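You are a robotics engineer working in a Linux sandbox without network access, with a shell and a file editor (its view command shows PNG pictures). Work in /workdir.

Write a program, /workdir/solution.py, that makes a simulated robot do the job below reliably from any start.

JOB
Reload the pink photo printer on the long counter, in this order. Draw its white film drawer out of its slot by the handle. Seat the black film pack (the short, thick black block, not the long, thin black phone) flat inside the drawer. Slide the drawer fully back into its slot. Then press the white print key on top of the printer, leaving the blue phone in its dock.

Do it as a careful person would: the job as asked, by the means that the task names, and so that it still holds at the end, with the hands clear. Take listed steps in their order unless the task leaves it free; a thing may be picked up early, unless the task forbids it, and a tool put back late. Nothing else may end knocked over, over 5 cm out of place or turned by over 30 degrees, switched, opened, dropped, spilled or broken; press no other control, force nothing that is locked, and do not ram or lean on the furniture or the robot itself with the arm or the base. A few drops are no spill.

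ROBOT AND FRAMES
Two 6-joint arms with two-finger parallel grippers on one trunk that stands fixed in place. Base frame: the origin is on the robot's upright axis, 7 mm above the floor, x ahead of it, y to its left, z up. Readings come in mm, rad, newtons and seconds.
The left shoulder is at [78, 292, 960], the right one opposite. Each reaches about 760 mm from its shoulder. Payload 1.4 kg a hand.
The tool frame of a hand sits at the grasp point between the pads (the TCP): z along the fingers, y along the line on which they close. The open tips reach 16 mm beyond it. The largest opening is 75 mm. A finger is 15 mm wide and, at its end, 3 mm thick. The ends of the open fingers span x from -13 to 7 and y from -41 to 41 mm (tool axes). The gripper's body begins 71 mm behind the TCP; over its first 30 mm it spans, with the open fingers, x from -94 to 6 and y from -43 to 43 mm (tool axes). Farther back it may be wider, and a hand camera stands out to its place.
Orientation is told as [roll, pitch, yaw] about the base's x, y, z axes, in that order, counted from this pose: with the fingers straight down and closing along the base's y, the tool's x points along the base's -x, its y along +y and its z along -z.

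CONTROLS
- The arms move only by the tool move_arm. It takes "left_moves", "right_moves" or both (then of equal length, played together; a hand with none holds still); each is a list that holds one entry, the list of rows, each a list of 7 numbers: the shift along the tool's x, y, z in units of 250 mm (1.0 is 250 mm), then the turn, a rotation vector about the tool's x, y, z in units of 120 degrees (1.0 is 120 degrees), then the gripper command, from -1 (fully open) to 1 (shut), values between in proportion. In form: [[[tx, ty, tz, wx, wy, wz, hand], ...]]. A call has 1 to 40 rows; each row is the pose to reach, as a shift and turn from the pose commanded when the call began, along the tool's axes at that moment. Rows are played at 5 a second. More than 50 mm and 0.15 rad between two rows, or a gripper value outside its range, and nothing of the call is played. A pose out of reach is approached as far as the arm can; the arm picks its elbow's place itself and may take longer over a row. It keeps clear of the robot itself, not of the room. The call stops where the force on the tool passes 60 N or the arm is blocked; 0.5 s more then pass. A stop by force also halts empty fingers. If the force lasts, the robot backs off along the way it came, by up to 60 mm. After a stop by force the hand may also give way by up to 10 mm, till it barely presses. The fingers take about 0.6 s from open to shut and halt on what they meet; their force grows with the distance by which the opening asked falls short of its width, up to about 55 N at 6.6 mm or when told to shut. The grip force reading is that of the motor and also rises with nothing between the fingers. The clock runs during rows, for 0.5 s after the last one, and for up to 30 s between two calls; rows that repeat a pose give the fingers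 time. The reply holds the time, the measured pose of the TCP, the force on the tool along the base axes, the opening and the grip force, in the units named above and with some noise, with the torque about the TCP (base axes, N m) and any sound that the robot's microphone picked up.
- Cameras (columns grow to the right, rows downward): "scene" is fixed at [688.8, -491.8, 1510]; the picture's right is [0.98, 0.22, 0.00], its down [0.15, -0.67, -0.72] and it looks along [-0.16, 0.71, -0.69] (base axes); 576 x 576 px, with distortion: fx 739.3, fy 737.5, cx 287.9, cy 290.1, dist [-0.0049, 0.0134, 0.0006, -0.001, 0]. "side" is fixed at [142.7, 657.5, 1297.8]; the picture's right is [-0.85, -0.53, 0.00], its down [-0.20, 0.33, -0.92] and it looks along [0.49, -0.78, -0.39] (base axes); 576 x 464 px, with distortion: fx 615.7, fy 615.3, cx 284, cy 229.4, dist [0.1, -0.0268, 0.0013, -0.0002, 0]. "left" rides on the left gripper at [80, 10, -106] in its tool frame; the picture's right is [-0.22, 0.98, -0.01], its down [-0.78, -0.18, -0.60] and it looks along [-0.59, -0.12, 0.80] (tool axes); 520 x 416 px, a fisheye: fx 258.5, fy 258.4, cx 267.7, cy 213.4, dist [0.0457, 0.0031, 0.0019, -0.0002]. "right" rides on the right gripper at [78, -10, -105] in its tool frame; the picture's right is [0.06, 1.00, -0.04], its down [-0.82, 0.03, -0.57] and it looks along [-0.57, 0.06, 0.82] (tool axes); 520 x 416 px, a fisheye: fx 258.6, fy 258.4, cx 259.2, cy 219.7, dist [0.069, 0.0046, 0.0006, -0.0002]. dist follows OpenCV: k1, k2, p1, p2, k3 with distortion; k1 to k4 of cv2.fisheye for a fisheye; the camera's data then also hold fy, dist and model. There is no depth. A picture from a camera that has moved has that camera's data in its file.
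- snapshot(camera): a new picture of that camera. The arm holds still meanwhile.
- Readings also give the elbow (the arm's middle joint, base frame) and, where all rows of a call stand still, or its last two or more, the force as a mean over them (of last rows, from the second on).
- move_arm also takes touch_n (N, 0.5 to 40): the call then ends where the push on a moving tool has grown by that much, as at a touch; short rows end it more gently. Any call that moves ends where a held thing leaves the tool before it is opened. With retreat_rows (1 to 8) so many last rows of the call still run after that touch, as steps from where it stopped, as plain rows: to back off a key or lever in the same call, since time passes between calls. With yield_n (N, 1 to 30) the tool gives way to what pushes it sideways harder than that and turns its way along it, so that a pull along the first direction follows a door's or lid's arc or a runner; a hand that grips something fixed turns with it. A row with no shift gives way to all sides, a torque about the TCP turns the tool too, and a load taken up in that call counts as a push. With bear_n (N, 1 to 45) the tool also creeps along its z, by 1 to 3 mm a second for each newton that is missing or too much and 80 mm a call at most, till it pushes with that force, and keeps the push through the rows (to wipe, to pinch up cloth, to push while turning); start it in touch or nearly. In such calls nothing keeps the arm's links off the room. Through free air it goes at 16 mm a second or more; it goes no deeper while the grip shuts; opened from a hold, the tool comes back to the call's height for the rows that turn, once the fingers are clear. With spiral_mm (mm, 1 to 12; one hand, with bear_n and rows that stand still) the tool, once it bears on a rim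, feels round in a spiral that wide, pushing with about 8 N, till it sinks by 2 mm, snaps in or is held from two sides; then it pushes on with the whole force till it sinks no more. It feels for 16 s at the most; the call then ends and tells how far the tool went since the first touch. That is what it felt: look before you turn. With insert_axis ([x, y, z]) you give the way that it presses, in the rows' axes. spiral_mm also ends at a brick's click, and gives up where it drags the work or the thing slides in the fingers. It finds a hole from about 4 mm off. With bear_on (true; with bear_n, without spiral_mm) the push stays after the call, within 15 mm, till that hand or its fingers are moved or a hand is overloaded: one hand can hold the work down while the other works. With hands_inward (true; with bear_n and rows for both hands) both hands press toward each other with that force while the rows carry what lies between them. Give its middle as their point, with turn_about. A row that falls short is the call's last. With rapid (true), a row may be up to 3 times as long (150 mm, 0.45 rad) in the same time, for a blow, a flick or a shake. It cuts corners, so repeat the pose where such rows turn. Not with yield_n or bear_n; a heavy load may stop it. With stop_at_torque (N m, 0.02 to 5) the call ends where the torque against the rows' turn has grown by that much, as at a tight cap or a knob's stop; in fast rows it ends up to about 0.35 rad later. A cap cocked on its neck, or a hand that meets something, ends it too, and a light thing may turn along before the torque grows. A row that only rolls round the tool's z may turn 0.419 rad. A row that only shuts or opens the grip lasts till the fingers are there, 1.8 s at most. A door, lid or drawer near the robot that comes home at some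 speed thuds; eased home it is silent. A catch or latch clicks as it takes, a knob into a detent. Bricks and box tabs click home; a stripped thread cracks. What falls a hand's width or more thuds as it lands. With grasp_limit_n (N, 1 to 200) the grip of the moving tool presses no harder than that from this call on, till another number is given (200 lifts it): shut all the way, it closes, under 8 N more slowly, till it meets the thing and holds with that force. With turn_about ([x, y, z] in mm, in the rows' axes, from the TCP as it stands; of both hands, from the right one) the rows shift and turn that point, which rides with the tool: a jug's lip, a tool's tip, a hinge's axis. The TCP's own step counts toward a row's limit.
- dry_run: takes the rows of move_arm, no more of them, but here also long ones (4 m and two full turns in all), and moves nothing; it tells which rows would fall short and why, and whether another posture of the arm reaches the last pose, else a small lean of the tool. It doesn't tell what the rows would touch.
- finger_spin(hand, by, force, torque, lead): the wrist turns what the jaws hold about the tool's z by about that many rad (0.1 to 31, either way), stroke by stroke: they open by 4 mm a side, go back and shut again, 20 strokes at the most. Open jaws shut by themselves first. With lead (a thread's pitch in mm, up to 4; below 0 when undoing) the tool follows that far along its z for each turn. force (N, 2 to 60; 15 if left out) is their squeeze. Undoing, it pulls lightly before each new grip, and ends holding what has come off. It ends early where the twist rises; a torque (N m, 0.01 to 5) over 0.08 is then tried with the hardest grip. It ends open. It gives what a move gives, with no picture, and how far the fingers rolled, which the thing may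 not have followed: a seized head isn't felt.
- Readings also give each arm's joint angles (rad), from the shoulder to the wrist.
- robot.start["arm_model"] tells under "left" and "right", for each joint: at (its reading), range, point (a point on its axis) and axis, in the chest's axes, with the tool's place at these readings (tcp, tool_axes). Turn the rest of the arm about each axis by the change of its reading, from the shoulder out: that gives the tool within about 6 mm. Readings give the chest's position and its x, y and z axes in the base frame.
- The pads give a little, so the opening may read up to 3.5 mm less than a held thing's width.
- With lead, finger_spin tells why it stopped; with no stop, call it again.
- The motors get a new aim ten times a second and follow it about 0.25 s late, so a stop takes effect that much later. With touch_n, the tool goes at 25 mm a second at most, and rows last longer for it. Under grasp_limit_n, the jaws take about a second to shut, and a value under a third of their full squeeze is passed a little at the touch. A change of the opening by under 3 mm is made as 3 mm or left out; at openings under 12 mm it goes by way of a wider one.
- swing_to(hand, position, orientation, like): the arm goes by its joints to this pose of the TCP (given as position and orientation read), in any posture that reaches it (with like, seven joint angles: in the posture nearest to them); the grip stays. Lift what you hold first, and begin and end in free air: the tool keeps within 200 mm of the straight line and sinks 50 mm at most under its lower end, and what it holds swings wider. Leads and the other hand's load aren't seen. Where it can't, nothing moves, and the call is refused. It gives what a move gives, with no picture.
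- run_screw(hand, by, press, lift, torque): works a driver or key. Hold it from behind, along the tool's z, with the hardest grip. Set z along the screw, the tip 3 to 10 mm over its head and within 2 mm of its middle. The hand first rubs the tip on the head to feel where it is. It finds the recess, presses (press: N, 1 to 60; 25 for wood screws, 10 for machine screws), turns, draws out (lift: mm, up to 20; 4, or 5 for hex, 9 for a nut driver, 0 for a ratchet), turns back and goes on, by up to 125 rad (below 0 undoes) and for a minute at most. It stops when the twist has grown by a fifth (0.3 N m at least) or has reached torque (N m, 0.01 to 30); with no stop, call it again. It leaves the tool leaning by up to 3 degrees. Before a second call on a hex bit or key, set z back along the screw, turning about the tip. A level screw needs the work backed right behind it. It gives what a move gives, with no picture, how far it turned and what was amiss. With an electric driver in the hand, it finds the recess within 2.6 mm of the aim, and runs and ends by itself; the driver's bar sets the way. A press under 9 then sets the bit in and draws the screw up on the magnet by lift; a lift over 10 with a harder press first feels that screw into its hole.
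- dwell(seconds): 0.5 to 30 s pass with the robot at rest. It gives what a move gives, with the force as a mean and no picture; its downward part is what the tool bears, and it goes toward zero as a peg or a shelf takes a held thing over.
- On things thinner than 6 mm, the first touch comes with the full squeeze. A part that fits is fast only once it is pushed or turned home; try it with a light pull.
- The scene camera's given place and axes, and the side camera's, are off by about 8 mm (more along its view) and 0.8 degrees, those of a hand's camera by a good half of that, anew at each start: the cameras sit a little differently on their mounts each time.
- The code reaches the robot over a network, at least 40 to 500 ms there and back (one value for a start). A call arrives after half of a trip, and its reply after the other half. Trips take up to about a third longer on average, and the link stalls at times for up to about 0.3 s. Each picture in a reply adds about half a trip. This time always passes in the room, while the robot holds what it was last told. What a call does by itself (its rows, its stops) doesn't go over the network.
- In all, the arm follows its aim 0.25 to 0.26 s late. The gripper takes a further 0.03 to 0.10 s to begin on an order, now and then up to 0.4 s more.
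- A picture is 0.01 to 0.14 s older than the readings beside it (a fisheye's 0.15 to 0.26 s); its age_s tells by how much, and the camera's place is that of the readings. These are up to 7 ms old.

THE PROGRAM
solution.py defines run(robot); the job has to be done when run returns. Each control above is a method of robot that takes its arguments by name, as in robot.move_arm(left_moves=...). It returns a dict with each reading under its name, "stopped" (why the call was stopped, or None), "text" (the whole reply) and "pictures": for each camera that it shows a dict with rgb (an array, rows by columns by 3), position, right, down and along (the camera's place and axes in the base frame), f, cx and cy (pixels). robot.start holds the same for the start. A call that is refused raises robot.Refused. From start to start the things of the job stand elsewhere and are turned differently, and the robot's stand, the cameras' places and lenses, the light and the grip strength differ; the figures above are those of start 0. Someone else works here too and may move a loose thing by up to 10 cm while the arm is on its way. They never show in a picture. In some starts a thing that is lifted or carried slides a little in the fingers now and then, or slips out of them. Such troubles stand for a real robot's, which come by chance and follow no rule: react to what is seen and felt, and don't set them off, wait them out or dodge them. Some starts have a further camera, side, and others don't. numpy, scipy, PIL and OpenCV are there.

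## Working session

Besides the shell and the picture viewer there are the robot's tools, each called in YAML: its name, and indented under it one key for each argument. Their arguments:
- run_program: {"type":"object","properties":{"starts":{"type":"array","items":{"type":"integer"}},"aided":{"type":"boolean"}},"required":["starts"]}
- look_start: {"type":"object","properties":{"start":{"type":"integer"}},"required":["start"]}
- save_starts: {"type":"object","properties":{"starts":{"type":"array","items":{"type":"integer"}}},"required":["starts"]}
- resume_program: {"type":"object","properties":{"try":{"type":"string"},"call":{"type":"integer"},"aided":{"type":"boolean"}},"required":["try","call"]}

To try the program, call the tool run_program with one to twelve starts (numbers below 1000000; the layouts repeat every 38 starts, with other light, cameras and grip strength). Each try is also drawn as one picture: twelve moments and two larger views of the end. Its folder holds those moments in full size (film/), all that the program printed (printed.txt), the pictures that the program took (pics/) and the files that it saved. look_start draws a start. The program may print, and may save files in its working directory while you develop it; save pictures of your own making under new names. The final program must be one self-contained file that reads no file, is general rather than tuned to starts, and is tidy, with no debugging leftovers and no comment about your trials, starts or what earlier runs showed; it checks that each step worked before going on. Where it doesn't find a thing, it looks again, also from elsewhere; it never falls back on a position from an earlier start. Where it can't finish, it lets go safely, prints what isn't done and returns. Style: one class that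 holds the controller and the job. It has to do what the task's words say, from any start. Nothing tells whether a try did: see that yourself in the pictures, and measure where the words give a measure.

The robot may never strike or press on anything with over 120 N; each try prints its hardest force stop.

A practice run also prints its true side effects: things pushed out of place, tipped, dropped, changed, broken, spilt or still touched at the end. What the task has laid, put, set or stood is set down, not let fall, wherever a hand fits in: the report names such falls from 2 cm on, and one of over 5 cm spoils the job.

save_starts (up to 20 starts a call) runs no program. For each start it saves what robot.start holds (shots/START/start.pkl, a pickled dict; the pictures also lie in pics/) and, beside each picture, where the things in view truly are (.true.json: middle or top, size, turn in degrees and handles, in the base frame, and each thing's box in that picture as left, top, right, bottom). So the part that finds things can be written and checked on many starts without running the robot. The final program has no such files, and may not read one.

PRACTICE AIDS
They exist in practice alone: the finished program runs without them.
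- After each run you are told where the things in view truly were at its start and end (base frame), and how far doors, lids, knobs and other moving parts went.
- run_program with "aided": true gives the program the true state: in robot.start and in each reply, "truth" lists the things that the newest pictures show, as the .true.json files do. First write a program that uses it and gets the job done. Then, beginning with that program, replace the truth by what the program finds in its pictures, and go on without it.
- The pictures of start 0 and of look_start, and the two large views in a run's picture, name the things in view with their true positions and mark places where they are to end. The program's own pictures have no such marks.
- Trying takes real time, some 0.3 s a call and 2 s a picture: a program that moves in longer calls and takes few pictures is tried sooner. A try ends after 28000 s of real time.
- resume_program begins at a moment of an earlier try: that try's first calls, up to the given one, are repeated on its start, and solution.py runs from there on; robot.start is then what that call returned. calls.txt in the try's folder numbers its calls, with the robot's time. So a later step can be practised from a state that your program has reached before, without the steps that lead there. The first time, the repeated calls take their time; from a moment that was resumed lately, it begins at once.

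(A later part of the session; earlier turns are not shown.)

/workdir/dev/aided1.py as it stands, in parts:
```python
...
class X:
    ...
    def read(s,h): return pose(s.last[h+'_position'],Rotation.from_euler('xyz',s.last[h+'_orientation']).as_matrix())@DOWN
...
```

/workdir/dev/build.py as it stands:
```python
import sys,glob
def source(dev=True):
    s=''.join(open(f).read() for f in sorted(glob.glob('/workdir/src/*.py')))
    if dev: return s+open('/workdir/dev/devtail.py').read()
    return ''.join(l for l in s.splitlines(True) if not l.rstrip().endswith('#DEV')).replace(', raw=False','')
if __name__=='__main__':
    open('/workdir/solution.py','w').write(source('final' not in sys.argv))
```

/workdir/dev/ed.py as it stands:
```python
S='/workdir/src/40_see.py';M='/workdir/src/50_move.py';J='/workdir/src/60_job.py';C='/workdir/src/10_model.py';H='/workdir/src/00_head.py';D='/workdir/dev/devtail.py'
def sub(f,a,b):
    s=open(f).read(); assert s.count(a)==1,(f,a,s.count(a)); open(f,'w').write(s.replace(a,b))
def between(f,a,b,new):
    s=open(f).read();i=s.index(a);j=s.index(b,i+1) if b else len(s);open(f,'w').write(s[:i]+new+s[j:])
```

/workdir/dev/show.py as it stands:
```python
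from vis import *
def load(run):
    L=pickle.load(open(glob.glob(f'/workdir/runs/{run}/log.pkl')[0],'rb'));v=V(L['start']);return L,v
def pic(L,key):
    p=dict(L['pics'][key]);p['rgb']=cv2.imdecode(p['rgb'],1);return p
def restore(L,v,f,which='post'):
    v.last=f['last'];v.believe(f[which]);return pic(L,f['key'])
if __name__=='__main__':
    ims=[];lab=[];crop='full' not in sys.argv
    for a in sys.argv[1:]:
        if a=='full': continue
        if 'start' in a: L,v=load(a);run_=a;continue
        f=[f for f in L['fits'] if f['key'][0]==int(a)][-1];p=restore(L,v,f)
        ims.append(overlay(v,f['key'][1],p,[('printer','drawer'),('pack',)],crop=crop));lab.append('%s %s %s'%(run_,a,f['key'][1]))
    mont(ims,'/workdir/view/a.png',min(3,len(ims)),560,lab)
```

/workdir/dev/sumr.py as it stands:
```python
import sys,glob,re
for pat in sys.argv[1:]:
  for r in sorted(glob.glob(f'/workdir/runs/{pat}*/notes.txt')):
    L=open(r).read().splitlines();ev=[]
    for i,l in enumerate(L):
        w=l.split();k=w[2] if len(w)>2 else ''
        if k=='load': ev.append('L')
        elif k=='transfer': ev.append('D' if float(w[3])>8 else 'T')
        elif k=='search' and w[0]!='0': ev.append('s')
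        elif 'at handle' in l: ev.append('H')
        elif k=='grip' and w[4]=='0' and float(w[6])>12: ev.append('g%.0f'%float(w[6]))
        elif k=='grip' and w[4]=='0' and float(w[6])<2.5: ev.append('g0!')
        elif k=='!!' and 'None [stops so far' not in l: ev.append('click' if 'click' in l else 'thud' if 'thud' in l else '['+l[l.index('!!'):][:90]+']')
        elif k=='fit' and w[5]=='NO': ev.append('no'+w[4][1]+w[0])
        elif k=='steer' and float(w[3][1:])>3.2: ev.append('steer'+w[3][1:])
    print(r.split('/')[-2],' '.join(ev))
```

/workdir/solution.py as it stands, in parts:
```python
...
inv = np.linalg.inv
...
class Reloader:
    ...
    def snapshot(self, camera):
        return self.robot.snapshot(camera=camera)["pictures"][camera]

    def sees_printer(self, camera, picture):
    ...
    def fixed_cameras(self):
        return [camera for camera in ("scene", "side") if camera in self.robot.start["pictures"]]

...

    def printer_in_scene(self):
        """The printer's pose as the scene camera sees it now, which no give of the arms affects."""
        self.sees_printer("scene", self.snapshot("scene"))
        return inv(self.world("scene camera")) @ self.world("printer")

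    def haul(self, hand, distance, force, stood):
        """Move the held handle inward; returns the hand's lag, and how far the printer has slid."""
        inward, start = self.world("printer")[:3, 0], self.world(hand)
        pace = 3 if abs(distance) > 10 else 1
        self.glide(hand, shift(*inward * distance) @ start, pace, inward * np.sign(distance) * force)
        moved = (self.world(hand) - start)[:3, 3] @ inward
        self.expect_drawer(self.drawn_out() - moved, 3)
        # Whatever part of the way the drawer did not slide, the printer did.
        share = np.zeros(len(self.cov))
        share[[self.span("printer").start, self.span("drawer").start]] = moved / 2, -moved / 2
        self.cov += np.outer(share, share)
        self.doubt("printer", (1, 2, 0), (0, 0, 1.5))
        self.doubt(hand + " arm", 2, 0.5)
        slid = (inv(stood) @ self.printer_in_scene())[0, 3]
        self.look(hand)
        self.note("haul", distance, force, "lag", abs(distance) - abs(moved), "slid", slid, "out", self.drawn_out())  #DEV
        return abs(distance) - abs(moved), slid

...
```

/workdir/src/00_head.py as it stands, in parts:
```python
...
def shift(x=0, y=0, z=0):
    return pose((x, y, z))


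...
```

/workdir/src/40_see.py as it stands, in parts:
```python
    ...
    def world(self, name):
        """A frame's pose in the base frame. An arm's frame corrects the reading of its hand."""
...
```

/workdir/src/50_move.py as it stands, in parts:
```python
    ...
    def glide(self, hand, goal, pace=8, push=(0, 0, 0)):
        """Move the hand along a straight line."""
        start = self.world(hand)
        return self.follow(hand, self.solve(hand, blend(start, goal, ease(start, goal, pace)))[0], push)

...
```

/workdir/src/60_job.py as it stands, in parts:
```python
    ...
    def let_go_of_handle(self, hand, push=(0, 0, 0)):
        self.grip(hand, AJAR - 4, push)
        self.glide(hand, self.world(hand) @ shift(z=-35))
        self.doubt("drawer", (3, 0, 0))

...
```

```bash
cd /workdir/dev && python3 - <<'E'
from ed import *
sub(J,'self.glide(hand, self.world(hand) @ shift(z=-35))','self.glide(hand, self.world(hand) @ shift(z=-35), push=push)')
E
python3 build.py; cd ..; for s in 117 118 123; do echo == $s; grep -v "^[0-9]* [0-9]*s     \(glide\|trim\)" runs/046_start$s/notes.txt | grep -v "fit .* OK\|haul\|travel" | cut -c1-170; done
```

```text
== 117
0 0s search scene printer [0.87 0 0 0] [0.87 0 0 0]
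0 0s   found True P [684.9 80.2 803.3 3.8] out -0.00 K counter [-688.7 -34.8 4200.0] [0.00 0.00 -3.8]
0 0s search scene pack [0.91 0.88 0.11 0.06 -0.24] [-0.76 -0.76 -1.1 -1.5 -1.5 -1.5 -0.62 -0.62 -0.76 -0.24]
0 0s   found True P [684.3 82.5 804.2 3.7] out 0.00 K counter [-156.5 -100.5 9.0] [0.00 -0.00 -87.9]
4 8s ready 0.79 0.71 -0.10
4 8s transfer 0.37 right [0.00 0.00 10.6] 35.0
10 22s steer [1.4 0] [1.1 0.73 -0.02]
11 25s at pack [-0.10 -0.65 0.72]
12 27s     grip right 0 w 63.4 moved [-0.30 -0.10 -0.10]
17 40s     grip right 75 w 75.0 moved [-2.6 0.50 -2.0]
19 43s ready 0.71 0.71 37.3
28 60s steer [0.23 0] [0.11 -0.20 -0.00]
29 62s at handle [0.36 0.73 -1.0]
30 65s     grip left 0 w 6.1 moved [0.00 0.00 -1.0]
35 70s     grip left 0 w 6.1 moved [0.00 0.10 -0.30]
36 71s     grip left 20 w 20.2 moved [-4.7 -2.3 -4.0]
39 73s steady [-3.5 left [12 57.3 61.7]] 56
39 73s ready 0.62 0.62 7.1
39 73s transfer 1.9 left [0.00 0.00 10.6] 35.0
45 86s steer [1.2 0] [0.15 1.1 -0.62]
46 88s at pack [-1.5 -0.33 -0.68]
47 90s     grip left 0 w 63.4 moved [0.90 -0.20 0.00]
50 95s   fit left pack NO 0.51 189 K left [-178.1 125.8 29.7] [0.20 0.80 24.5]
52 99s     grip left 75 w 75.0 moved [-3.8 1.7 -5.6]
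54 101s steady [-3.6 left [12 57.3 61.7]] 56
54 101s ready 0.62 0.62 25.8
54 101s steady [-3.6 left [12 57.3 61.7]] 56
56 111s steady [-3.3 left [12 57.3 61.7]] 56
62 117s steer [1.7 0] [-1.5 0.32 -2.0]
70 132s steer [1.7 0] [-1.6 0.63 -0.32]
71 134s at handle [-0.52 -0.04 -0.44]
72 136s     grip right 0 w 6.0 moved [1.2 0.10 1.1]
111 176s     grip right 0 w 5.9 moved [1.9 -3.1 0.60]
114 182s     grip right 20 w 20.0 moved [-4.8 2.6 -3.7]
116 184s steady [-3.2 left [12 57.3 61.7]] 56
116 184s ready 0.62 0.62 122.9
116 184s load left [-15.0 0.00 10.7] 34.0 4
126 210s steer [1.3 0] [0.09 -1.3 0.64]
127 213s at pack [0.03 1.5 -0.74]
128 215s     grip left 0 w 63.4 moved [-0.70 0.90 -0.40]
134 223s steer [0.58 0] [-0.40 0.36 0.52]
138 227s steer [0.76 0] [-0.15 -0.73 0.32]
140 229s steer [0.67 0] [0.30 0.39 -1.1]
142 232s     grip left 72 w 72.2 moved [0.10 -0.40 -0.10]
145 236s SEATED? 1.2 1.2 0.71 [0.28 0.11]
145 236s steady [-3.2 left [12 57.3 61.7]] 56
147 244s steady [-3.0 left [12 57.3 61.7]] 56
153 250s steer [1.0 0] [0.37 0.89 0.88]
158 262s steer [1.7 0] [-0.84 1.5 0.22]
159 264s at handle [-1.2 0.41 0.31]
160 266s     grip right 0 w 6.2 moved [0.60 -0.20 0.30]
199 308s     grip right 0 w 6.1 moved [-2.3 3.3 -1.3]
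202 315s     grip right 20 w 20.0 moved [2.2 -1.9 1.3]
204 317s touch 0.29 left 62.0
207 328s touch 0.24 left 62.0
213 334s steer [1.0 0] [0.14 0.83 1.3]
215 338s key 1 [0.55 0.90 1.6] 
216 339s key 2.5 [0.22 0.89 0.68] 
217 341s key 4.5 [-0.65 -0.50 -1.3] 
218 342s key 7 [-0.67 0.88 -3.2] 
219 342s !! move_arm None [heard: click]
219 344s key 10 [-2.1 -1.2 -6.7] heard: click
220 345s key 14 [-2.2 0.24 -10.0] heard: click
221 347s key 18 [-3.5 -0.51 -11.7] heard: click
== 118
0 0s search scene printer [0.88 0 0 0] [0.88 0 0 0]
0 0s   found True P [761.2 35.0 806.6 1.6] out -0.00 K counter [-761.9 -13.6 4200.0] [0.00 0.00 -1.6]
0 0s search scene pack [0.77 -0.13 -0.38 -0.38 -0.38] [-1.1 -1.1 -1.1 -1.1 -1.1 -1.1 -1.1 -1.1 -0.13 -0.76]
0 0s   found True P [761.6 31.8 806.4 1.5] out 0.00 K counter [-188.7 -197.5 9.0] [0.00 0.00 76.1]
4 9s ready 7.3 1.7 95.9
4 9s transfer 0.21 right [0.00 0.00 11.0] 25.0
12 26s steer [0.72 0] [0.67 -0.11 0.58]
13 29s at pack [-0.26 -0.18 -0.08]
14 31s     grip right 0 w 63.5 moved [-1.0 0.10 -0.20]
19 44s     grip right 75 w 75.1 moved [-0.20 0.20 -0.40]
21 46s ready 1.7 1.7 78.8
30 66s steer [2.0 0] [-1.4 -1.3 -1.6]
31 68s at handle [-0.57 1.4 -1.1]
32 71s     grip left 0 w 6.1 moved [-0.30 -0.40 -2.4]
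52 100s     grip left 0 w 6.1 moved [0.70 1.0 0.40]
53 101s     grip left 20 w 20.0 moved [-4.7 -0.90 -4.4]
55 104s ready 1.2 1.2 175.7
55 104s load left [-15.0 0.00 9.1] 50.0 4
57 110s   fit left pack NO 0.27 70 K counter [-174.0 -165.2 9.0] [0.00 0.00 -27.0]
58 110s   fit scene pack NO 0.24 69 K counter [-173.0 -165.9 9.0] [0.00 0.00 -26.8]
59 110s   fit left pack NO 0.42 68 K counter [-173.1 -165.7 9.0] [0.00 0.00 -26.9]
60 110s search left pack [0.72 0.55 0.01 -0.06 -0.07] [-0.76 -0.06 -0.07 -0.54 -1.1 -1.1 -0.76 0.01 -0.38 -0.76]
60 110s   found True P [748.0 33.9 807.9 1.9] out 110.0 K counter [-144.1 -232.4 9.0] [0.00 0.00 -32.8]
60 110s ready 44.6 1.4 231.2
60 110s transfer 0.50 right [-12.0 0.00 11.0] 25.0
68 133s steer [0.42 0] [-0.18 0.15 -0.84]
69 136s at pack [0.20 0.41 -0.46]
70 139s     grip right 0 w 63.2 moved [-0.50 -0.50 -0.20]
73 143s   fit right pack NO 0.55 169 K right [-174.3 -169.1 25.1] [0.20 0.20 -25.6]
75 147s     grip right 75 w 75.1 moved [-1.9 -0.90 0.20]
77 150s ready 1.5 1.5 177.1
77 150s load left [-15.0 0.00 9.1] 50.0 4
86 170s steer [1.6 0] [0.47 -1.4 1.2]
87 173s at pack [0.46 -1.3 -0.59]
88 176s     grip left 0 w 63.2 moved [0.00 -0.60 -0.80]
93 183s steer [1.1 0] [0.94 -0.15 1.3]
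100 193s steer [1.6 0] [-1.1 -1.1 0.49]
102 195s steer [1.7 0] [-0.97 0.62 -3.0]
104 199s     grip left 72 w 72.2 moved [0.60 -0.60 -0.60]
107 204s SEATED? 1.0 0.89 0.55 [0.09 0.07]
113 215s steer [1.3 0] [0.16 1.3 0.54]
114 218s at handle [-0.36 0.23 -0.36]
115 220s     grip left 0 w 6.1 moved [0.30 -0.40 -0.50]
132 241s !! move_arm None [heard: thud]
135 250s     grip left 0 w 6.1 moved [-0.10 -1.0 -0.30]
136 251s     grip left 20 w 20.0 moved [2.1 1.2 1.9]
138 254s touch 1.8 right 72.0
141 269s touch 1.5 right 70.0
149 280s steer [1.0 0] [-0.75 -0.50 1.0]
151 284s key 1 [0.75 0.58 1.4] 
152 285s key 2.5 [-0.05 0.25 0.87] 
153 285s !! move_arm None [heard: click]
153 287s key 4.5 [-0.28 0.08 -2.2] heard: click
154 289s key 7 [-0.75 -0.25 -4.7] heard: click
155 291s key 10 [-2.3 1.2 -7.8] heard: click
== 123
0 0s   fit left left NO 0.54 99
0 0s search scene printer [0.90 0 0 0] [0.90 0 0 0]
0 0s   found True P [706.3 125.6 802.2 4.4] out -0.00 K counter [-713.9 -70.5 4200.0] [0.00 0.00 -4.4]
0 0s search scene pack [0.70 -0.38 -0.38 -0.76 -0.76] [-1.1 -1.1 -0.76 -0.38 -0.76 -0.76 -0.76 -0.76 -0.38 -0.76]
0 0s   found True P [698.7 119.9 804.9 4.6] out 0.00 K counter [-70.6 -196.4 9.0] [0.00 -0.00 16.9]
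4 8s ready 98.0 0.79 100.1
4 8s transfer 0.99 right [-12.0 0.00 10.6] 35.0
9 18s   fit right pack NO 0.05 101 K counter [-70.3 -195.2 9.0] [-0.00 -0.00 15.3]
10 18s   fit scene pack NO 0.16 43 K counter [-69.6 -195.0 9.0] [0.00 0.00 15.4]
11 18s   fit right pack NO 0.05 89 K counter [-70.0 -195.3 9.0] [0.00 0.00 15.4]
12 18s search right pack [0.27 0.23 -0.38 -0.76 -0.76] [-0.76 -0.76 -1.5 -1.5 -1.5 -1.5 -0.76 -0.76 -0.76 -0.76]
12 18s   found False P [712.4 112.7 803.6 3.7] out 0.00 K counter [-70.1 -195.3 9.0] [0.00 0.00 15.4]
13 18s search scene pack [0.74 0.00 -0.38 -0.38 -0.76] [-0.76 -0.76 -0.76 -0.76 -0.76 -0.76 -0.76 -0.76 -0.76 -0.76]
13 18s   found True P [711.5 110.2 803.7 3.7] out 0.00 K counter [-142.6 -151.7 9.0] [0.00 -0.00 15.9]
13 18s ready 42.1 0.79 56.3
13 18s transfer 0.28 right [-12.0 0.00 11.0] 25.0
18 27s steer [1.4 0] [1.4 -0.15 -0.10]
19 30s at pack [-0.36 0.50 -1.3]
20 32s     grip right 0 w 63.2 moved [0.20 -0.40 0.00]
25 39s     grip right 75 w 75.0 moved [-0.10 0.10 3.1]
27 41s ready 0.79 0.79 71.1
34 55s steer [0.69 0] [0.30 0.49 0.93]
35 57s at handle [-1.1 -0.21 -0.04]
36 59s     grip left 0 w 6.2 moved [0.20 0.00 0.00]
41 64s     grip left 0 w 6.2 moved [0.30 0.20 -0.30]
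42 65s     grip left 20 w 20.1 moved [-4.9 -2.6 -3.9]
45 66s   fit scene printer NO 0.01 35 P [711.5 109.3 803.7 3.0] out 2.6
45 66s   fit scene printer NO 0.14 31 P [711.5 109.3 803.7 3.0] out 2.6
45 66s steady [-4.6 right [12 -57.3 61.7]] 60
45 66s ready 0.79 0.79 46.5
45 66s steady [-4.6 right [12 -57.3 61.7]] 60
48 83s steady [-4.8 right [12 -57.3 61.7]] 60
54 88s steer [0.56 0] [-0.19 -0.17 -1.2]
61 99s steer [0.37 0] [0.13 0.32 -0.28]
62 101s at handle [-0.03 -2.2 0.17]
63 103s     grip left 0 w 6.2 moved [1.7 -0.20 1.4]
99 133s     grip left 0 w 6.2 moved [1.1 1.0 1.0]
102 139s     grip left 20 w 20.1 moved [-5.0 -1.5 -3.9]
104 141s steady [-4.8 right [12 -57.3 61.7]] 60
104 141s ready 0.79 0.79 144.5
104 141s load left [-15.0 0.00 9.6] 46.0 0
113 161s steer [0.83 0] [-0.64 0.52 -0.02]
114 163s at pack [-1.3 1.2 -1.1]
115 166s     grip left 0 w 63.2 moved [-0.20 -0.30 -1.0]
121 173s steer [1.1 0] [0.75 0.23 1.9]
123 174s steer [0.35 0] [0.24 0.18 -0.45]
125 176s steer [0.68 0] [0.30 -0.59 -0.40]
127 179s     grip left 72 w 72.2 moved [0.10 -0.50 -0.40]
130 183s SEATED? 0.56 0.48 0.34 [0.20 0.18]
130 183s steady [-4.8 right [12 -57.3 61.7]] 60
133 196s steady [-4.8 right [12 -57.3 61.7]] 60
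139 201s steer [0.15 0] [-0.14 0.01 -0.11]
144 212s steer [1.7 0] [-0.60 1.6 0.86]
145 214s at handle [0.46 0.72 0.06]
146 216s     grip left 0 w 6.2 moved [-0.30 -0.30 -0.40]
182 243s !! move_arm None [heard: thud]
185 248s     grip left 0 w 6.2 moved [-1.8 -1.6 -0.50]
188 255s     grip left 20 w 20.1 moved [1.9 2.2 0.70]
190 256s touch 0.38 left 62.0
193 269s touch 0.38 left 62.0
197 272s steer [0.64 0] [0.26 0.59 -0.16]
199 276s key 1 [-0.49 -1.2 1.00] 
200 277s key 2.5 [-0.70 -0.97 -0.15] 
201 278s key 4.5 [-0.80 -0.16 -1.8] 
202 279s key 7 [-1.3 -0.75 -3.4] 
203 279s !! move_arm None [heard: click]
203 280s key 10 [-1.9 -0.40 -6.1] heard: click
204 282s key 14 [-3.2 -0.06 -9.6] heard: click
205 284s key 18 [-4.2 -0.51 -11.0] heard: click
```

run_program:
  starts: [124,125,126,127,128,129,130,131,132,133]

```text
start 124: the program ran to its end; ended at 133 s after 97 calls; force stops 0; side effects: none; picture: runs/048_start124/film.png
truly, at the start (base frame, mm): film drawer middle [774.0, 21.0, 808.0], slid to 0.0 (shut 0.0, open 110.0); film pack middle [493.0, -7.0, 800.0], turned -94.0 degrees; photo printer print key middle [747.0, -24.0, 854.0], slid to -0.0 (shut 0.0, open 3.0)
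truly, at the end (base frame, mm): film drawer middle [775.0, 21.0, 808.0], slid to 0.0 (shut 0.0, open 110.0); film pack middle [775.0, 20.0, 813.0], turned -95.0 degrees; film drawer top [779.0, 20.0, 804.0], turned -94.0 degrees; photo printer print key middle [749.0, -24.0, 854.0], slid to -0.0 (shut 0.0, open 3.0); mobile phone middle [544.0, -382.0, 795.0], turned 47.0 degrees; card pouch middle [551.0, -537.0, 791.0], turned 56.0 degrees; card pouch middle [510.0, -635.0, 792.0], turned 87.0 degrees; trip form middle [612.0, 451.0, 791.0], its own corners [[689.0, 554.0, 791.0], [541.0, 558.0, 791.0], [536.0, 348.0, 791.0], [684.0, 344.0, 791.0]], 100% lying open; filament printer switch middle [673.0, -629.0, 842.0], slid to 0.0 (shut 0.0, open 12.0)
truly, parts that move: film drawer slides from 0 (shut) to 110 (open) mm: 0 at the start, 0 to 108.3 on the way, 0 at the end; photo printer print key slides from 0 (shut) to 3 (open) mm: -0 at the start, -0 to 3 on the way, -0 at the end; second counter top drawer slides from 0 (shut) to 448 (open) mm: 67.2 at the start, 67.2 to 67.2 on the way, 67.2 at the end; printer bed slides from -50 (shut) to 65 (open) mm: 0 at the start, 0 to 0 on the way, 0 at the end; filament printer switch slides from 0 (shut) to 12 (open) mm: 0 at the start, 0 to 0 on the way, 0 at the end
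Done: find the printer and the pack
Done: draw out the drawer
Done: seat the film pack
Done: shut the drawer
Done: press the print key
calls 97 pics 47 cpu 9 P [720.2 38.2 796.7 -4.6] out 0.20 K drawer [56.2 -0.00 22.0] [-0.00 -0.00 -0.00]

start 125: the program ran to its end; ended at 194 s after 117 calls; force stops 0; side effects: none; picture: runs/048_start125/film.png
truly, at the start (base frame, mm): film drawer middle [779.0, 62.0, 813.0], slid to 0.0 (shut 0.0, open 110.0); film pack middle [607.0, -132.0, 805.0], turned -149.0 degrees; photo printer print key middle [755.0, 17.0, 859.0], slid to -0.0 (shut 0.0, open 3.0); mobile phone middle [572.0, -346.0, 800.0], turned 58.0 degrees
truly, at the end (base frame, mm): film drawer middle [781.0, 62.0, 813.0], slid to 0.0 (shut 0.0, open 110.0); film pack middle [781.0, 63.0, 818.0], turned -92.0 degrees; photo printer print key middle [756.0, 17.0, 859.0], slid to -0.0 (shut 0.0, open 3.0); card pouch middle [549.0, -475.0, 796.0], turned 89.0 degrees; mobile phone middle [572.0, -346.0, 800.0], turned 58.0 degrees; trip form middle [597.0, 484.0, 796.0], its own corners [[668.0, 591.0, 796.0], [520.0, 587.0, 796.0], [525.0, 378.0, 796.0], [673.0, 381.0, 796.0]], 100% lying open; card pouch middle [548.0, -605.0, 796.0], turned 89.0 degrees
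truly, parts that move: film drawer slides from 0 (shut) to 110 (open) mm: 0 at the start, 0 to 107.7 on the way, 0 at the end; photo printer print key slides from 0 (shut) to 3 (open) mm: -0 at the start, -0 to 3 on the way, -0 at the end; printer bed slides from -50 (shut) to 65 (open) mm: 0 at the start, 0 to 0 on the way, 0 at the end; second counter top drawer slides from 0 (shut) to 448 (open) mm: 0 at the start, 0 to 0 on the way, 0 at the end; print head slides from -65 (shut) to 80 (open) mm: 0 at the start, 0 to 0 on the way, 0 at the end; printer gantry slides from 0 (shut) to 66 (open) mm: 0.1 at the start, 0.1 to 0.1 on the way, 0.1 at the end; second counter middle drawer slides from 0 (shut) to 448 (open) mm: 61.6 at the start, 61.6 to 61.6 on the way, 61.6 at the end
Done: find the printer and the pack
Done: draw out the drawer
Done: seat the film pack
Done: shut the drawer
Done: press the print key
calls 117 pics 54 cpu 12 P [724.8 65.6 797.4 -1.8] out 0.04 K drawer [55.9 -0.00 22.0] [-0.00 -0.00 -0.00]

start 126: the program ran to its end; ended at 290 s after 195 calls; force stops 0; side effects: none; picture: runs/048_start126/film.png
truly, at the start (base frame, mm): film drawer middle [783.0, -37.0, 813.0], slid to 0.0 (shut 0.0, open 110.0); film pack middle [550.0, 22.0, 805.0], turned 158.0 degrees; film drawer top [786.0, -37.0, 809.0], turned -97.0 degrees; photo printer print key middle [754.0, -80.0, 860.0], slid to -0.0 (shut 0.0, open 3.0)
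truly, at the end (base frame, mm): film drawer middle [783.0, -39.0, 813.0], slid to 0.0 (shut 0.0, open 110.0); film pack middle [787.0, -38.0, 818.0], turned 84.0 degrees; photo printer print key middle [755.0, -82.0, 860.0], slid to -0.0 (shut 0.0, open 3.0); mobile phone middle [537.0, -445.0, 801.0], turned 99.0 degrees; card pouch middle [503.0, -550.0, 797.0], turned 84.0 degrees; card pouch middle [489.0, -679.0, 797.0], turned 84.0 degrees; trip form middle [641.0, 401.0, 796.0], its own corners [[722.0, 500.0, 796.0], [574.0, 510.0, 796.0], [560.0, 301.0, 796.0], [707.0, 291.0, 797.0]], 100% lying open
truly, parts that move: film drawer slides from 0 (shut) to 110 (open) mm: 0 at the start, 0 to 110 on the way, 0 at the end; photo printer print key slides from 0 (shut) to 3 (open) mm: -0 at the start, -0 to 3 on the way, -0 at the end; second counter top drawer slides from 0 (shut) to 448 (open) mm: 0 at the start, 0 to 0 on the way, 0 at the end; printer bed slides from -50 (shut) to 65 (open) mm: 0 at the start, 0 to 0 on the way, 0 at the end; laminator switch slides from 0 (shut) to 12 (open) mm: 0 at the start, 0 to 0 on the way, 0 at the end; printer gantry slides from 0 (shut) to 66 (open) mm: 0.1 at the start, 0.1 to 0.1 on the way, 0.1 at the end; print head slides from -65 (shut) to 80 (open) mm: 0 at the start, 0 to 0 on the way, 0 at the end
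Done: find the printer and the pack
Done: draw out the drawer
Done: seat the film pack
Done: shut the drawer
Done: press the print key
calls 195 pics 90 cpu 21 P [727.2 -27.7 798.8 -5.9] out 0.00 K drawer [57.0 0.00 22.0] [0.00 0.00 0.00]

start 127: the program ran to its end; ended at 146 s after 112 calls; force stops 0; side effects: none; picture: runs/048_start127/film.png
truly, at the start (base frame, mm): film drawer middle [767.0, 88.0, 817.0], slid to 0.0 (shut 0.0, open 110.0); film pack middle [590.0, -108.0, 808.0], turned -109.0 degrees; film drawer top [770.0, 88.0, 812.0], turned -85.0 degrees; photo printer print key middle [747.0, 40.0, 863.0], slid to -0.0 (shut 0.0, open 3.0)
truly, at the end (base frame, mm): film drawer middle [768.0, 88.0, 817.0], slid to 0.0 (shut 0.0, open 110.0); film pack middle [771.0, 88.0, 821.0], turned -86.0 degrees; film drawer top [772.0, 88.0, 812.0], turned -86.0 degrees; photo printer print key middle [748.0, 40.0, 863.0], slid to -0.0 (shut 0.0, open 3.0); trip form middle [541.0, 489.0, 800.0], its own corners [[601.0, 602.0, 800.0], [455.0, 583.0, 800.0], [482.0, 375.0, 800.0], [628.0, 394.0, 800.0]], 100% lying open; card pouch middle [593.0, -471.0, 800.0], turned 95.0 degrees; mobile phone middle [612.0, -349.0, 804.0], turned 95.0 degrees; card pouch middle [605.0, -600.0, 800.0], turned 95.0 degrees
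truly, parts that move: film drawer slides from 0 (shut) to 110 (open) mm: 0 at the start, 0 to 110 on the way, 0 at the end; photo printer print key slides from 0 (shut) to 3 (open) mm: -0 at the start, -0 to 3 on the way, -0 at the end; second counter top drawer slides from 0 (shut) to 448 (open) mm: 0 at the start, 0 to 0 on the way, 0 at the end; printer bed slides from -50 (shut) to 65 (open) mm: 0 at the start, 0 to 0 on the way, 0 at the end
Done: find the printer and the pack
Done: draw out the drawer
Done: seat the film pack
Done: shut the drawer
Done: press the print key
calls 112 pics 53 cpu 10 P [713.8 89.3 802.6 4.0] out 0.00 K drawer [57.0 -0.00 22.0] [-0.00 -0.00 0.00]

start 128: the program ran to its end; ended at 166 s after 109 calls; force stops 0; side effects: none; picture: runs/048_start128/film.png
truly, at the start (base frame, mm): film drawer middle [797.0, 59.0, 808.0], slid to 0.0 (shut 0.0, open 110.0); film pack middle [552.0, -99.0, 800.0], turned -93.0 degrees; photo printer print key middle [772.0, 14.0, 854.0], slid to -0.0 (shut 0.0, open 3.0)
truly, at the end (base frame, mm): film drawer middle [799.0, 59.0, 808.0], slid to 0.0 (shut 0.0, open 110.0); film pack middle [800.0, 61.0, 813.0], turned -91.0 degrees; film drawer top [802.0, 59.0, 804.0], turned -93.0 degrees; photo printer print key middle [773.0, 15.0, 854.0], slid to -0.0 (shut 0.0, open 3.0); mobile phone middle [593.0, -348.0, 795.0], turned 86.0 degrees; card pouch middle [579.0, -504.0, 791.0], turned 74.0 degrees; trip form middle [617.0, 482.0, 791.0], its own corners [[689.0, 589.0, 791.0], [542.0, 586.0, 791.0], [545.0, 376.0, 791.0], [693.0, 379.0, 791.0]], 100% lying open; card pouch middle [537.0, -660.0, 791.0], turned 81.0 degrees
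truly, parts that move: film drawer slides from 0 (shut) to 110 (open) mm: 0 at the start, 0 to 110 on the way, 0 at the end; photo printer print key slides from 0 (shut) to 3 (open) mm: -0 at the start, -0 to 3 on the way, -0 at the end; printer bed slides from -50 (shut) to 65 (open) mm: 0 at the start, 0 to 0 on the way, 0 at the end; second counter top drawer slides from 0 (shut) to 448 (open) mm: 38 at the start, 38 to 38 on the way, 38 at the end
Done: find the printer and the pack
Done: draw out the drawer
Done: seat the film pack
Done: shut the drawer
Done: press the print key
calls 109 pics 50 cpu 9 P [743.8 65.3 793.9 -2.1] out 0.71 K drawer [57.0 0.00 22.0] [-0.00 -0.00 -0.00]

start 129: the program ran to its end; ended at 171 s after 109 calls; force stops 0; side effects: none; picture: runs/048_start129/film.png
truly, at the start (base frame, mm): film drawer middle [758.0, 156.0, 812.0], slid to 0.0 (shut 0.0, open 110.0); film pack middle [546.0, 28.0, 804.0], turned -129.0 degrees; photo printer print key middle [740.0, 108.0, 858.0], slid to -0.0 (shut 0.0, open 3.0); mobile phone middle [618.0, -291.0, 800.0], turned 39.0 degrees; card pouch middle [636.0, -406.0, 795.0], turned 48.0 degrees; card pouch middle [649.0, -502.0, 796.0], turned 133.0 degrees; ballpoint pen middle [583.0, -283.0, 558.0], turned -174.0 degrees; ballpoint pen middle [579.0, -250.0, 558.0], turned -177.0 degrees; ballpoint pen middle [587.0, -315.0, 558.0], turned -170.0 degrees; ballpoint pen middle [575.0, -217.0, 558.0], turned -173.0 degrees; ballpoint pen middle [572.0, -184.0, 558.0], turned -174.0 degrees; ballpoint pen middle [568.0, -152.0, 558.0], turned -170.0 degrees; ballpoint pen middle [564.0, -119.0, 558.0], turned -172.0 degrees; filament printer switch middle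 [772.0, -502.0, 846.0], slid to 0.0 (shut 0.0, open 12.0); ballpoint pen middle [560.0, -86.0, 558.0], turned -177.0 degrees; second counter top drawer middle [642.0, -99.0, 603.0], slid to 75.7 (shut 0.0, open 448.0)
truly, at the end (base frame, mm): film drawer middle [759.0, 156.0, 812.0], slid to 0.0 (shut 0.0, open 110.0); film pack middle [760.0, 156.0, 817.0], turned -84.0 degrees; film drawer top [763.0, 157.0, 808.0], turned -84.0 degrees; photo printer print key middle [741.0, 108.0, 858.0], slid to -0.0 (shut 0.0, open 3.0); trip form middle [525.0, 552.0, 795.0], its own corners [[582.0, 667.0, 795.0], [436.0, 645.0, 795.0], [467.0, 437.0, 795.0], [614.0, 459.0, 795.0]], 100% lying open; mobile phone middle [618.0, -291.0, 800.0], turned 39.0 degrees; card pouch middle [636.0, -406.0, 795.0], turned 48.0 degrees; card pouch middle [649.0, -502.0, 796.0], turned 133.0 degrees
truly, parts that move: film drawer slides from 0 (shut) to 110 (open) mm: 0 at the start, 0 to 110 on the way, 0 at the end; photo printer print key slides from 0 (shut) to 3 (open) mm: -0 at the start, -0 to 3 on the way, -0 at the end; filament printer switch slides from 0 (shut) to 12 (open) mm: 0 at the start, 0 to 0 on the way, 0 at the end; second counter top drawer slides from 0 (shut) to 448 (open) mm: 75.7 at the start, 75.7 to 75.7 on the way, 75.7 at the end; printer bed slides from -50 (shut) to 65 (open) mm: 0 at the start, 0 to 0 on the way, 0 at the end; print head slides from -65 (shut) to 80 (open) mm: 0 at the start, 0 to 0 on the way, 0 at the end
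Done: find the printer and the pack
Done: draw out the drawer
Done: seat the film pack
Done: shut the drawer
Done: press the print key
calls 109 pics 54 cpu 10 P [709.5 155.2 801.5 5.8] out 0.29 K drawer [57.0 0.00 22.0] [0.00 -0.00 0.00]

start 130: the program ran to its end; ended at 197 s after 146 calls; force stops 0; side effects: none; picture: runs/048_start130/film.png
truly, at the start (base frame, mm): film drawer middle [785.0, 65.0, 820.0], slid to 0.0 (shut 0.0, open 110.0); film pack middle [649.0, 22.0, 812.0], turned -9.0 degrees; photo printer print key middle [761.0, 20.0, 866.0], slid to -0.0 (shut 0.0, open 3.0)
truly, at the end (base frame, mm): film drawer middle [786.0, 66.0, 820.0], slid to 0.0 (shut 0.0, open 110.0); film pack middle [788.0, 67.0, 825.0], turned 88.0 degrees; photo printer print key middle [761.0, 20.0, 866.0], slid to -0.0 (shut 0.0, open 3.0); card pouch middle [533.0, -520.0, 803.0], turned 107.0 degrees; mobile phone middle [575.0, -357.0, 807.0], turned 79.0 degrees; trip form middle [606.0, 489.0, 803.0], its own corners [[678.0, 595.0, 803.0], [530.0, 592.0, 803.0], [534.0, 382.0, 803.0], [681.0, 385.0, 803.0]], 100% lying open; card pouch middle [574.0, -662.0, 803.0], turned 63.0 degrees; filament printer switch middle [713.0, -588.0, 854.0], slid to 0.0 (shut 0.0, open 12.0)
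truly, parts that move: film drawer slides from 0 (shut) to 110 (open) mm: 0 at the start, 0 to 110 on the way, 0 at the end; photo printer print key slides from 0 (shut) to 3 (open) mm: -0 at the start, -0 to 3 on the way, -0 at the end; second counter top drawer slides from 0 (shut) to 448 (open) mm: 81.2 at the start, 81.2 to 81.2 on the way, 81.2 at the end; printer bed slides from -50 (shut) to 65 (open) mm: 0 at the start, 0 to 0 on the way, 0 at the end; filament printer switch slides from 0 (shut) to 12 (open) mm: 0 at the start, 0 to 0 on the way, 0 at the end
Done: find the printer and the pack
Done: draw out the drawer
Done: seat the film pack
Done: shut the drawer
Done: press the print key
calls 146 pics 67 cpu 19 P [725.8 71.7 810.9 -2.2] out 0.55 K drawer [57.0 0.00 22.0] [-0.00 0.00 -0.00]

start 131: the program ran to its end; ended at 278 s after 200 calls; force stops 0; side effects: none; picture: runs/048_start131/film.png
truly, at the start (base frame, mm): film drawer middle [769.0, 41.0, 819.0], slid to 0.0 (shut 0.0, open 110.0); film pack middle [637.0, -111.0, 810.0], turned 25.0 degrees; photo printer print key middle [747.0, -6.0, 865.0], slid to -0.0 (shut 0.0, open 3.0); mobile phone middle [597.0, -380.0, 806.0], turned 91.0 degrees
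truly, at the end (base frame, mm): film drawer middle [772.0, 42.0, 819.0], slid to 0.0 (shut 0.0, open 110.0); film pack middle [773.0, 44.0, 823.0], turned 89.0 degrees; photo printer print key middle [747.0, -3.0, 865.0], slid to -0.0 (shut 0.0, open 3.0); trip form middle [558.0, 450.0, 802.0], its own corners [[623.0, 562.0, 802.0], [475.0, 548.0, 802.0], [494.0, 339.0, 802.0], [642.0, 352.0, 802.0]], 100% lying open; mobile phone middle [597.0, -380.0, 806.0], turned 91.0 degrees; card pouch middle [597.0, -524.0, 802.0], turned 116.0 degrees; paper stack middle [564.0, 711.0, 807.0], turned -2.0 degrees
truly, parts that move: film drawer slides from 0 (shut) to 110 (open) mm: 0 at the start, 0 to 110 on the way, 0 at the end; photo printer print key slides from 0 (shut) to 3 (open) mm: -0 at the start, -0 to 3 on the way, -0 at the end; second counter top drawer slides from 0 (shut) to 448 (open) mm: 72.5 at the start, 72.5 to 72.5 on the way, 72.5 at the end; printer bed slides from -50 (shut) to 65 (open) mm: 0 at the start, 0 to 0 on the way, 0 at the end; printer gantry slides from 0 (shut) to 66 (open) mm: 0.1 at the start, 0.1 to 0.1 on the way, 0.1 at the end; print head slides from -65 (shut) to 80 (open) mm: 0 at the start, 0 to 0 on the way, 0 at the end
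Done: find the printer and the pack
Done: draw out the drawer
Done: seat the film pack
Done: shut the drawer
Done: press the print key
calls 200 pics 99 cpu 19 P [719.7 38.4 803.1 -1.3] out 0.25 K drawer [57.0 -0.00 22.0] [-0.00 -0.00 0.00]

start 132: the program ran to its end; ended at 160 s after 123 calls; force stops 0; side effects: none; picture: runs/048_start132/film.png
truly, at the start (base frame, mm): film drawer middle [774.0, 168.0, 816.0], slid to 0.0 (shut 0.0, open 110.0); film pack middle [604.0, 133.0, 808.0], turned -67.0 degrees; photo printer print key middle [756.0, 120.0, 863.0], slid to -0.0 (shut 0.0, open 3.0); mobile phone middle [632.0, -264.0, 804.0], turned 157.0 degrees; card pouch middle [625.0, -406.0, 800.0], turned 61.0 degrees; card pouch middle [662.0, -518.0, 800.0], turned 100.0 degrees; filament printer switch middle [791.0, -489.0, 850.0], slid to 0.0 (shut 0.0, open 12.0)
truly, at the end (base frame, mm): film drawer middle [775.0, 168.0, 816.0], slid to 0.0 (shut 0.0, open 110.0); film pack middle [776.0, 168.0, 821.0], turned -84.0 degrees; film drawer top [779.0, 169.0, 812.0], turned -84.0 degrees; photo printer print key middle [757.0, 120.0, 863.0], slid to -0.0 (shut 0.0, open 3.0); trip form middle [539.0, 563.0, 800.0], its own corners [[596.0, 678.0, 799.0], [449.0, 655.0, 800.0], [482.0, 448.0, 800.0], [628.0, 471.0, 800.0]], 100% lying open; card pouch middle [625.0, -406.0, 800.0], turned 61.0 degrees; mobile phone middle [632.0, -264.0, 804.0], turned 157.0 degrees; card pouch middle [662.0, -518.0, 800.0], turned 100.0 degrees
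truly, parts that move: film drawer slides from 0 (shut) to 110 (open) mm: 0 at the start, 0 to 110 on the way, 0 at the end; photo printer print key slides from 0 (shut) to 3 (open) mm: -0 at the start, -0 to 3 on the way, -0 at the end; filament printer switch slides from 0 (shut) to 12 (open) mm: 0 at the start, 0 to 0 on the way, 0 at the end; printer bed slides from -50 (shut) to 65 (open) mm: 0 at the start, 0 to 0 on the way, 0 at the end; second counter top drawer slides from 0 (shut) to 448 (open) mm: 25.8 at the start, 25.8 to 25.8 on the way, 25.8 at the end
Done: find the printer and the pack
Done: draw out the drawer
Done: seat the film pack
Done: shut the drawer
Done: press the print key
calls 123 pics 57 cpu 11 P [720.2 162.7 803.6 5.9] out 0.34 K drawer [57.0 0.00 22.0] [0.00 0.00 0.00]

start 133: the program ran to its end; ended at 189 s after 120 calls; force stops 0; side effects: none; picture: runs/048_start133/film.png
truly, at the start (base frame, mm): film drawer middle [769.0, 2.0, 825.0], slid to 0.0 (shut 0.0, open 110.0); film pack middle [540.0, 26.0, 816.0], turned -166.0 degrees; film drawer top [773.0, 2.0, 820.0], turned -95.0 degrees; photo printer print key middle [742.0, -42.0, 871.0], slid to -0.0 (shut 0.0, open 3.0); mobile phone middle [536.0, -403.0, 812.0], turned 90.0 degrees; card pouch middle [502.0, -518.0, 808.0], turned 85.0 degrees; card pouch middle [491.0, -647.0, 808.0], turned 85.0 degrees; second counter top drawer middle [682.0, -231.0, 616.0], slid to 0.0 (shut 0.0, open 448.0); printer bed middle [763.0, -484.0, 868.0], slid to 0.0 (shut -50.0, open 65.0); filament printer switch middle [655.0, -646.0, 858.0], slid to 0.0 (shut 0.0, open 12.0)
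truly, at the end (base frame, mm): film drawer middle [770.0, 2.0, 825.0], slid to 0.0 (shut 0.0, open 110.0); film pack middle [771.0, 4.0, 829.0], turned -96.0 degrees; film drawer top [774.0, 2.0, 820.0], turned -96.0 degrees; photo printer print key middle [743.0, -41.0, 871.0], slid to -0.0 (shut 0.0, open 3.0); mobile phone middle [536.0, -403.0, 812.0], turned 90.0 degrees; card pouch middle [502.0, -518.0, 808.0], turned 85.0 degrees; trip form middle [617.0, 436.0, 808.0], its own corners [[696.0, 537.0, 808.0], [548.0, 544.0, 808.0], [538.0, 334.0, 808.0], [686.0, 328.0, 808.0]], 100% lying open; card pouch middle [491.0, -647.0, 808.0], turned 85.0 degrees; filament printer switch middle [655.0, -646.0, 858.0], slid to 0.0 (shut 0.0, open 12.0)
truly, parts that move: film drawer slides from 0 (shut) to 110 (open) mm: 0 at the start, 0 to 110 on the way, 0 at the end; photo printer print key slides from 0 (shut) to 3 (open) mm: -0 at the start, -0 to 3 on the way, -0 at the end; second counter top drawer slides from 0 (shut) to 448 (open) mm: 0 at the start, 0 to 0 on the way, 0 at the end; printer bed slides from -50 (shut) to 65 (open) mm: 0 at the start, 0 to 0 on the way, 0 at the end; filament printer switch slides from 0 (shut) to 12 (open) mm: 0 at the start, 0 to 0 on the way, 0 at the end; printer gantry slides from 0 (shut) to 66 (open) mm: 0.1 at the start, 0.1 to 0.1 on the way, 0.1 at the end; print head slides from -65 (shut) to 80 (open) mm: 0 at the start, 0 to 0 on the way, 0 at the end
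Done: find the printer and the pack
Done: draw out the drawer
Done: seat the film pack
Done: shut the drawer
Done: press the print key
calls 120 pics 54 cpu 11 P [719.0 8.7 814.3 -5.9] out 0.19 K drawer [57.0 -0.00 22.0] [-0.00 -0.00 0.00]
```

```bash
cd /workdir/dev; python3 sumr.py 048
```

```text
048_start124 H L g63 H click
048_start125 T g64 noa18 H nor34 nor34 nor36 nor36 nor39 nor39 nor42 nor42 nor45 nor45 nor48 nor48 L g63 H nor82 nor82 nor84 nor84 nor87 nor87 nor90 nor90 nor93 nor93 nor96 thud nor99 nor99 click
048_start126 T noa7 noa8 noa9 s T g63 H s s s H L g63 H thud nor172 click
048_start127 H L g63 H click
048_start128 noe0 H L g63 H click click
048_start129 noe2 noi4 H L g63 H thud click
048_start130 D noa9 noa10 noa11 s s D T g65 noa37 s s H L g63 H click
048_start131 D H s s s H L g63 H thud click
048_start132 T g63 H L g63 H thud click
048_start133 T g64 H L g63 H thud click
```

View /workdir/runs/048_start131/film.png

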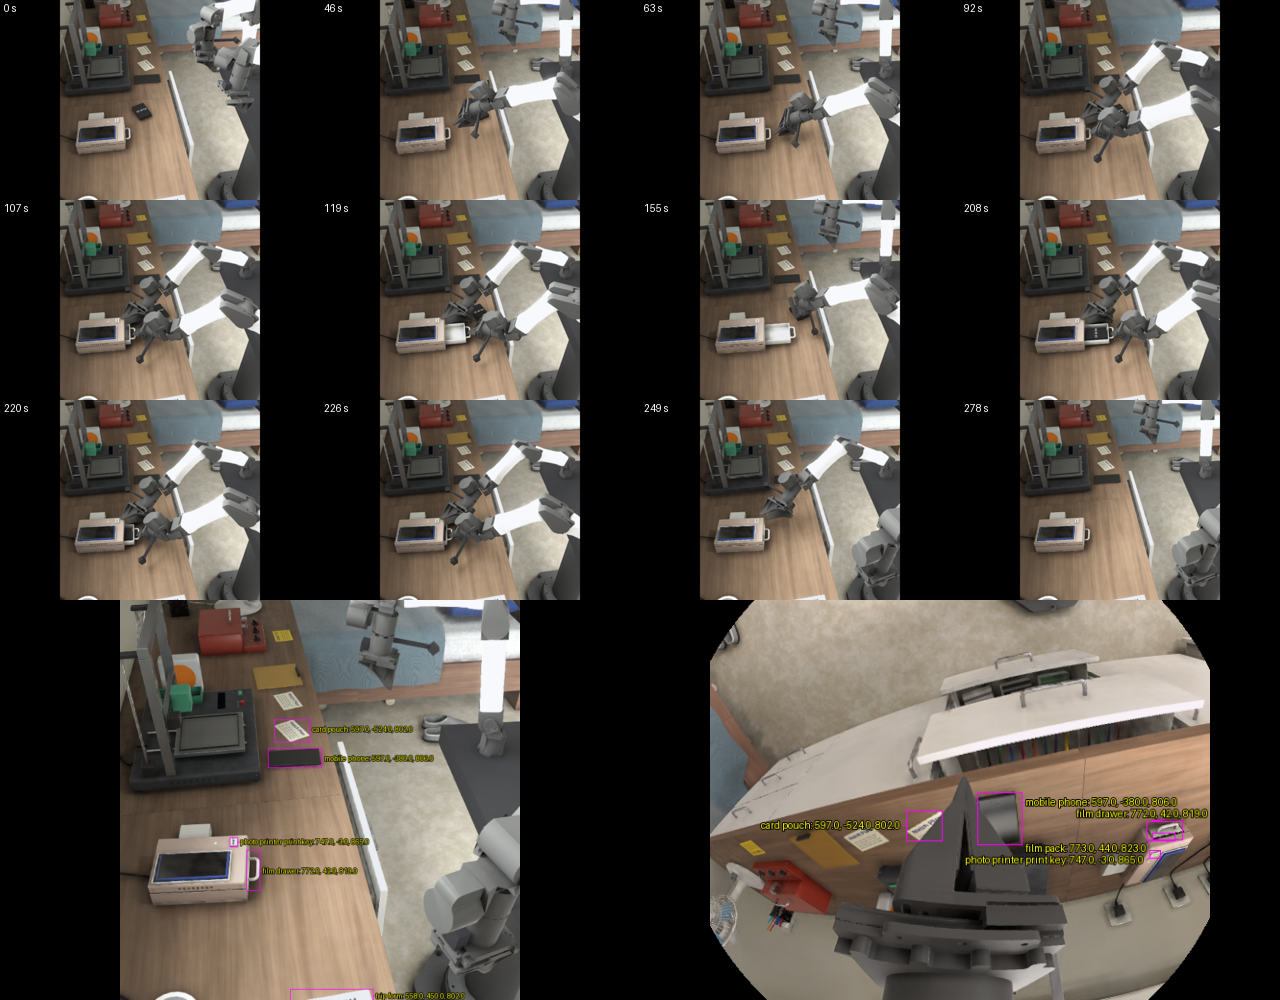

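```bash
cd /workdir/dev; grep -n "^3[2-9] \|^4[0-2] " ../runs/048_start125/notes.txt | cut -c1-150; python3 show.py 048_start125 34 42 93
```

```text
53:32 62s     glide left [699.3 70.3 826.0] err [-0.30 -0.12 0.71] 0.16 q 0.89 w 24.1
54:32 62s at handle [-0.35 0.30 -0.62]
55:33 64s     grip left 0 w 6.2 moved [-0.80 -0.20 -0.80]
56:34 64s   fit scene printer NO 0.05 40 P [724.5 67.6 797.4 -1.0] out 0.00
57:34 64s   fit scene printer NO 0.06 39 P [724.5 67.6 797.4 -1.0] out 0.00
58:35 67s     glide left [686.2 70.2 825.9] err [1.6 -1.8 0.60] 0.61 q 1.0 w 6.2
59:36 67s   fit scene printer NO 0.12 53 P [724.5 67.6 797.4 -1.0] out 10.4
60:36 67s   fit scene printer NO 0.12 51 P [724.5 67.6 797.4 -1.0] out 10.4
61:37 67s   fit left printer OK 0.73 314 P [724.5 66.2 797.4 -1.5] out 10.4 arm [-3.6 -0.12 4.4]
62:37 67s haul -12.0 1.5 lag 1.6 slid 0.00 out 10.4
63:38 71s     glide left [663.0 71.4 826.1] err [-0.11 -0.64 -0.70] 0.36 q 1.2 w 6.2
64:39 71s   fit scene printer NO 0.11 72 P [724.5 66.2 797.4 -1.5] out 35.5
65:39 71s   fit scene printer NO 0.10 72 P [724.5 66.2 797.4 -1.5] out 35.5
66:40 71s   fit left printer OK 0.67 299 P [724.2 65.9 797.4 -1.6] out 35.0 arm [-3.7 0.32 5.2]
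67:40 71s haul -25.0 2.3 lag -0.09 slid -0.01 out 35.0
68:41 75s     glide left [637.8 71.9 826.2] err [-0.01 -0.09 -0.30] 0.11 q 1.4 w 6.2
69:42 75s   fit scene printer NO 0.05 79 P [724.2 65.9 797.4 -1.6] out 60.0
70:42 75s   fit scene printer NO 0.06 133 P [724.2 65.9 797.4 -1.6] out 60.0
```

View /workdir/view/a.png

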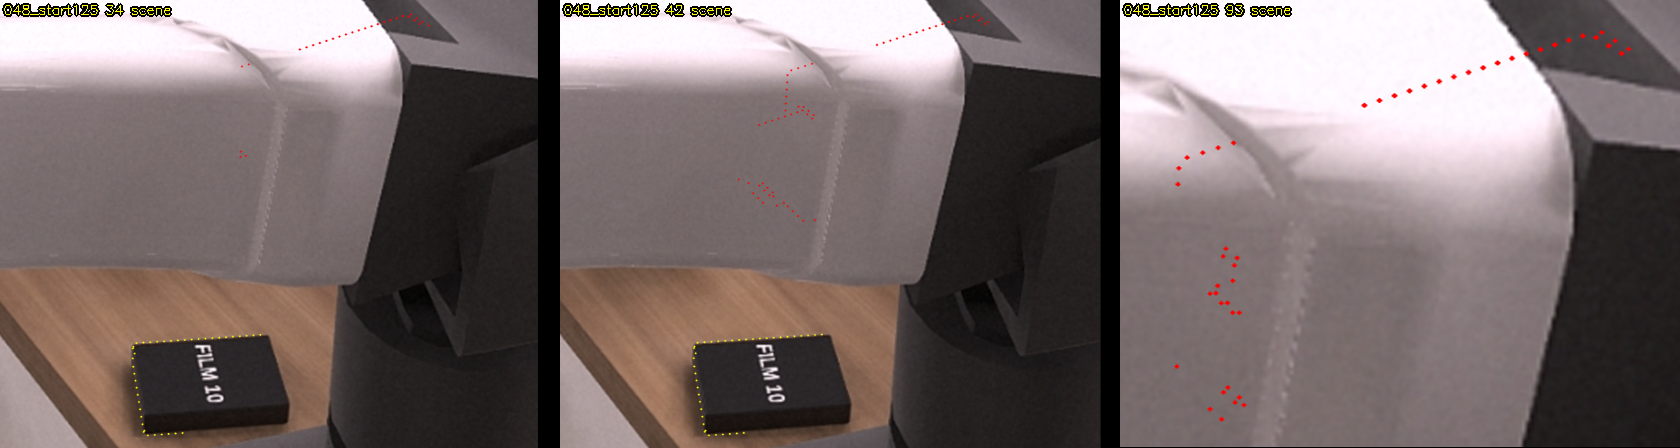

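```bash
cd /workdir/dev && python3 - <<'E'
from ed import *
between(J,'    def printer_in_scene(self):','    def haul(self','''    def printer_in_scene(self, hand):
        """The printer's pose in the room; best from a fixed camera, which no give of the arms affects."""
        for camera in (*self.fixed_cameras(), hand):
            if self.sees_printer(camera, self.snapshot(camera)):
                break
        return inv(self.world("scene camera")) @ self.world("printer")

''')
s=open(J).read().replace('self.printer_in_scene()','self.printer_in_scene(hand)');open(J,'w').write(s)
E
python3 build.py && sed -i 's/for camera in (\*self.fixed_cameras(), hand):/for camera in (hand,):/' ../solution.py && grep -n "for camera in (hand,)" ../solution.py
```

```text
1174:        for camera in (hand,):
```

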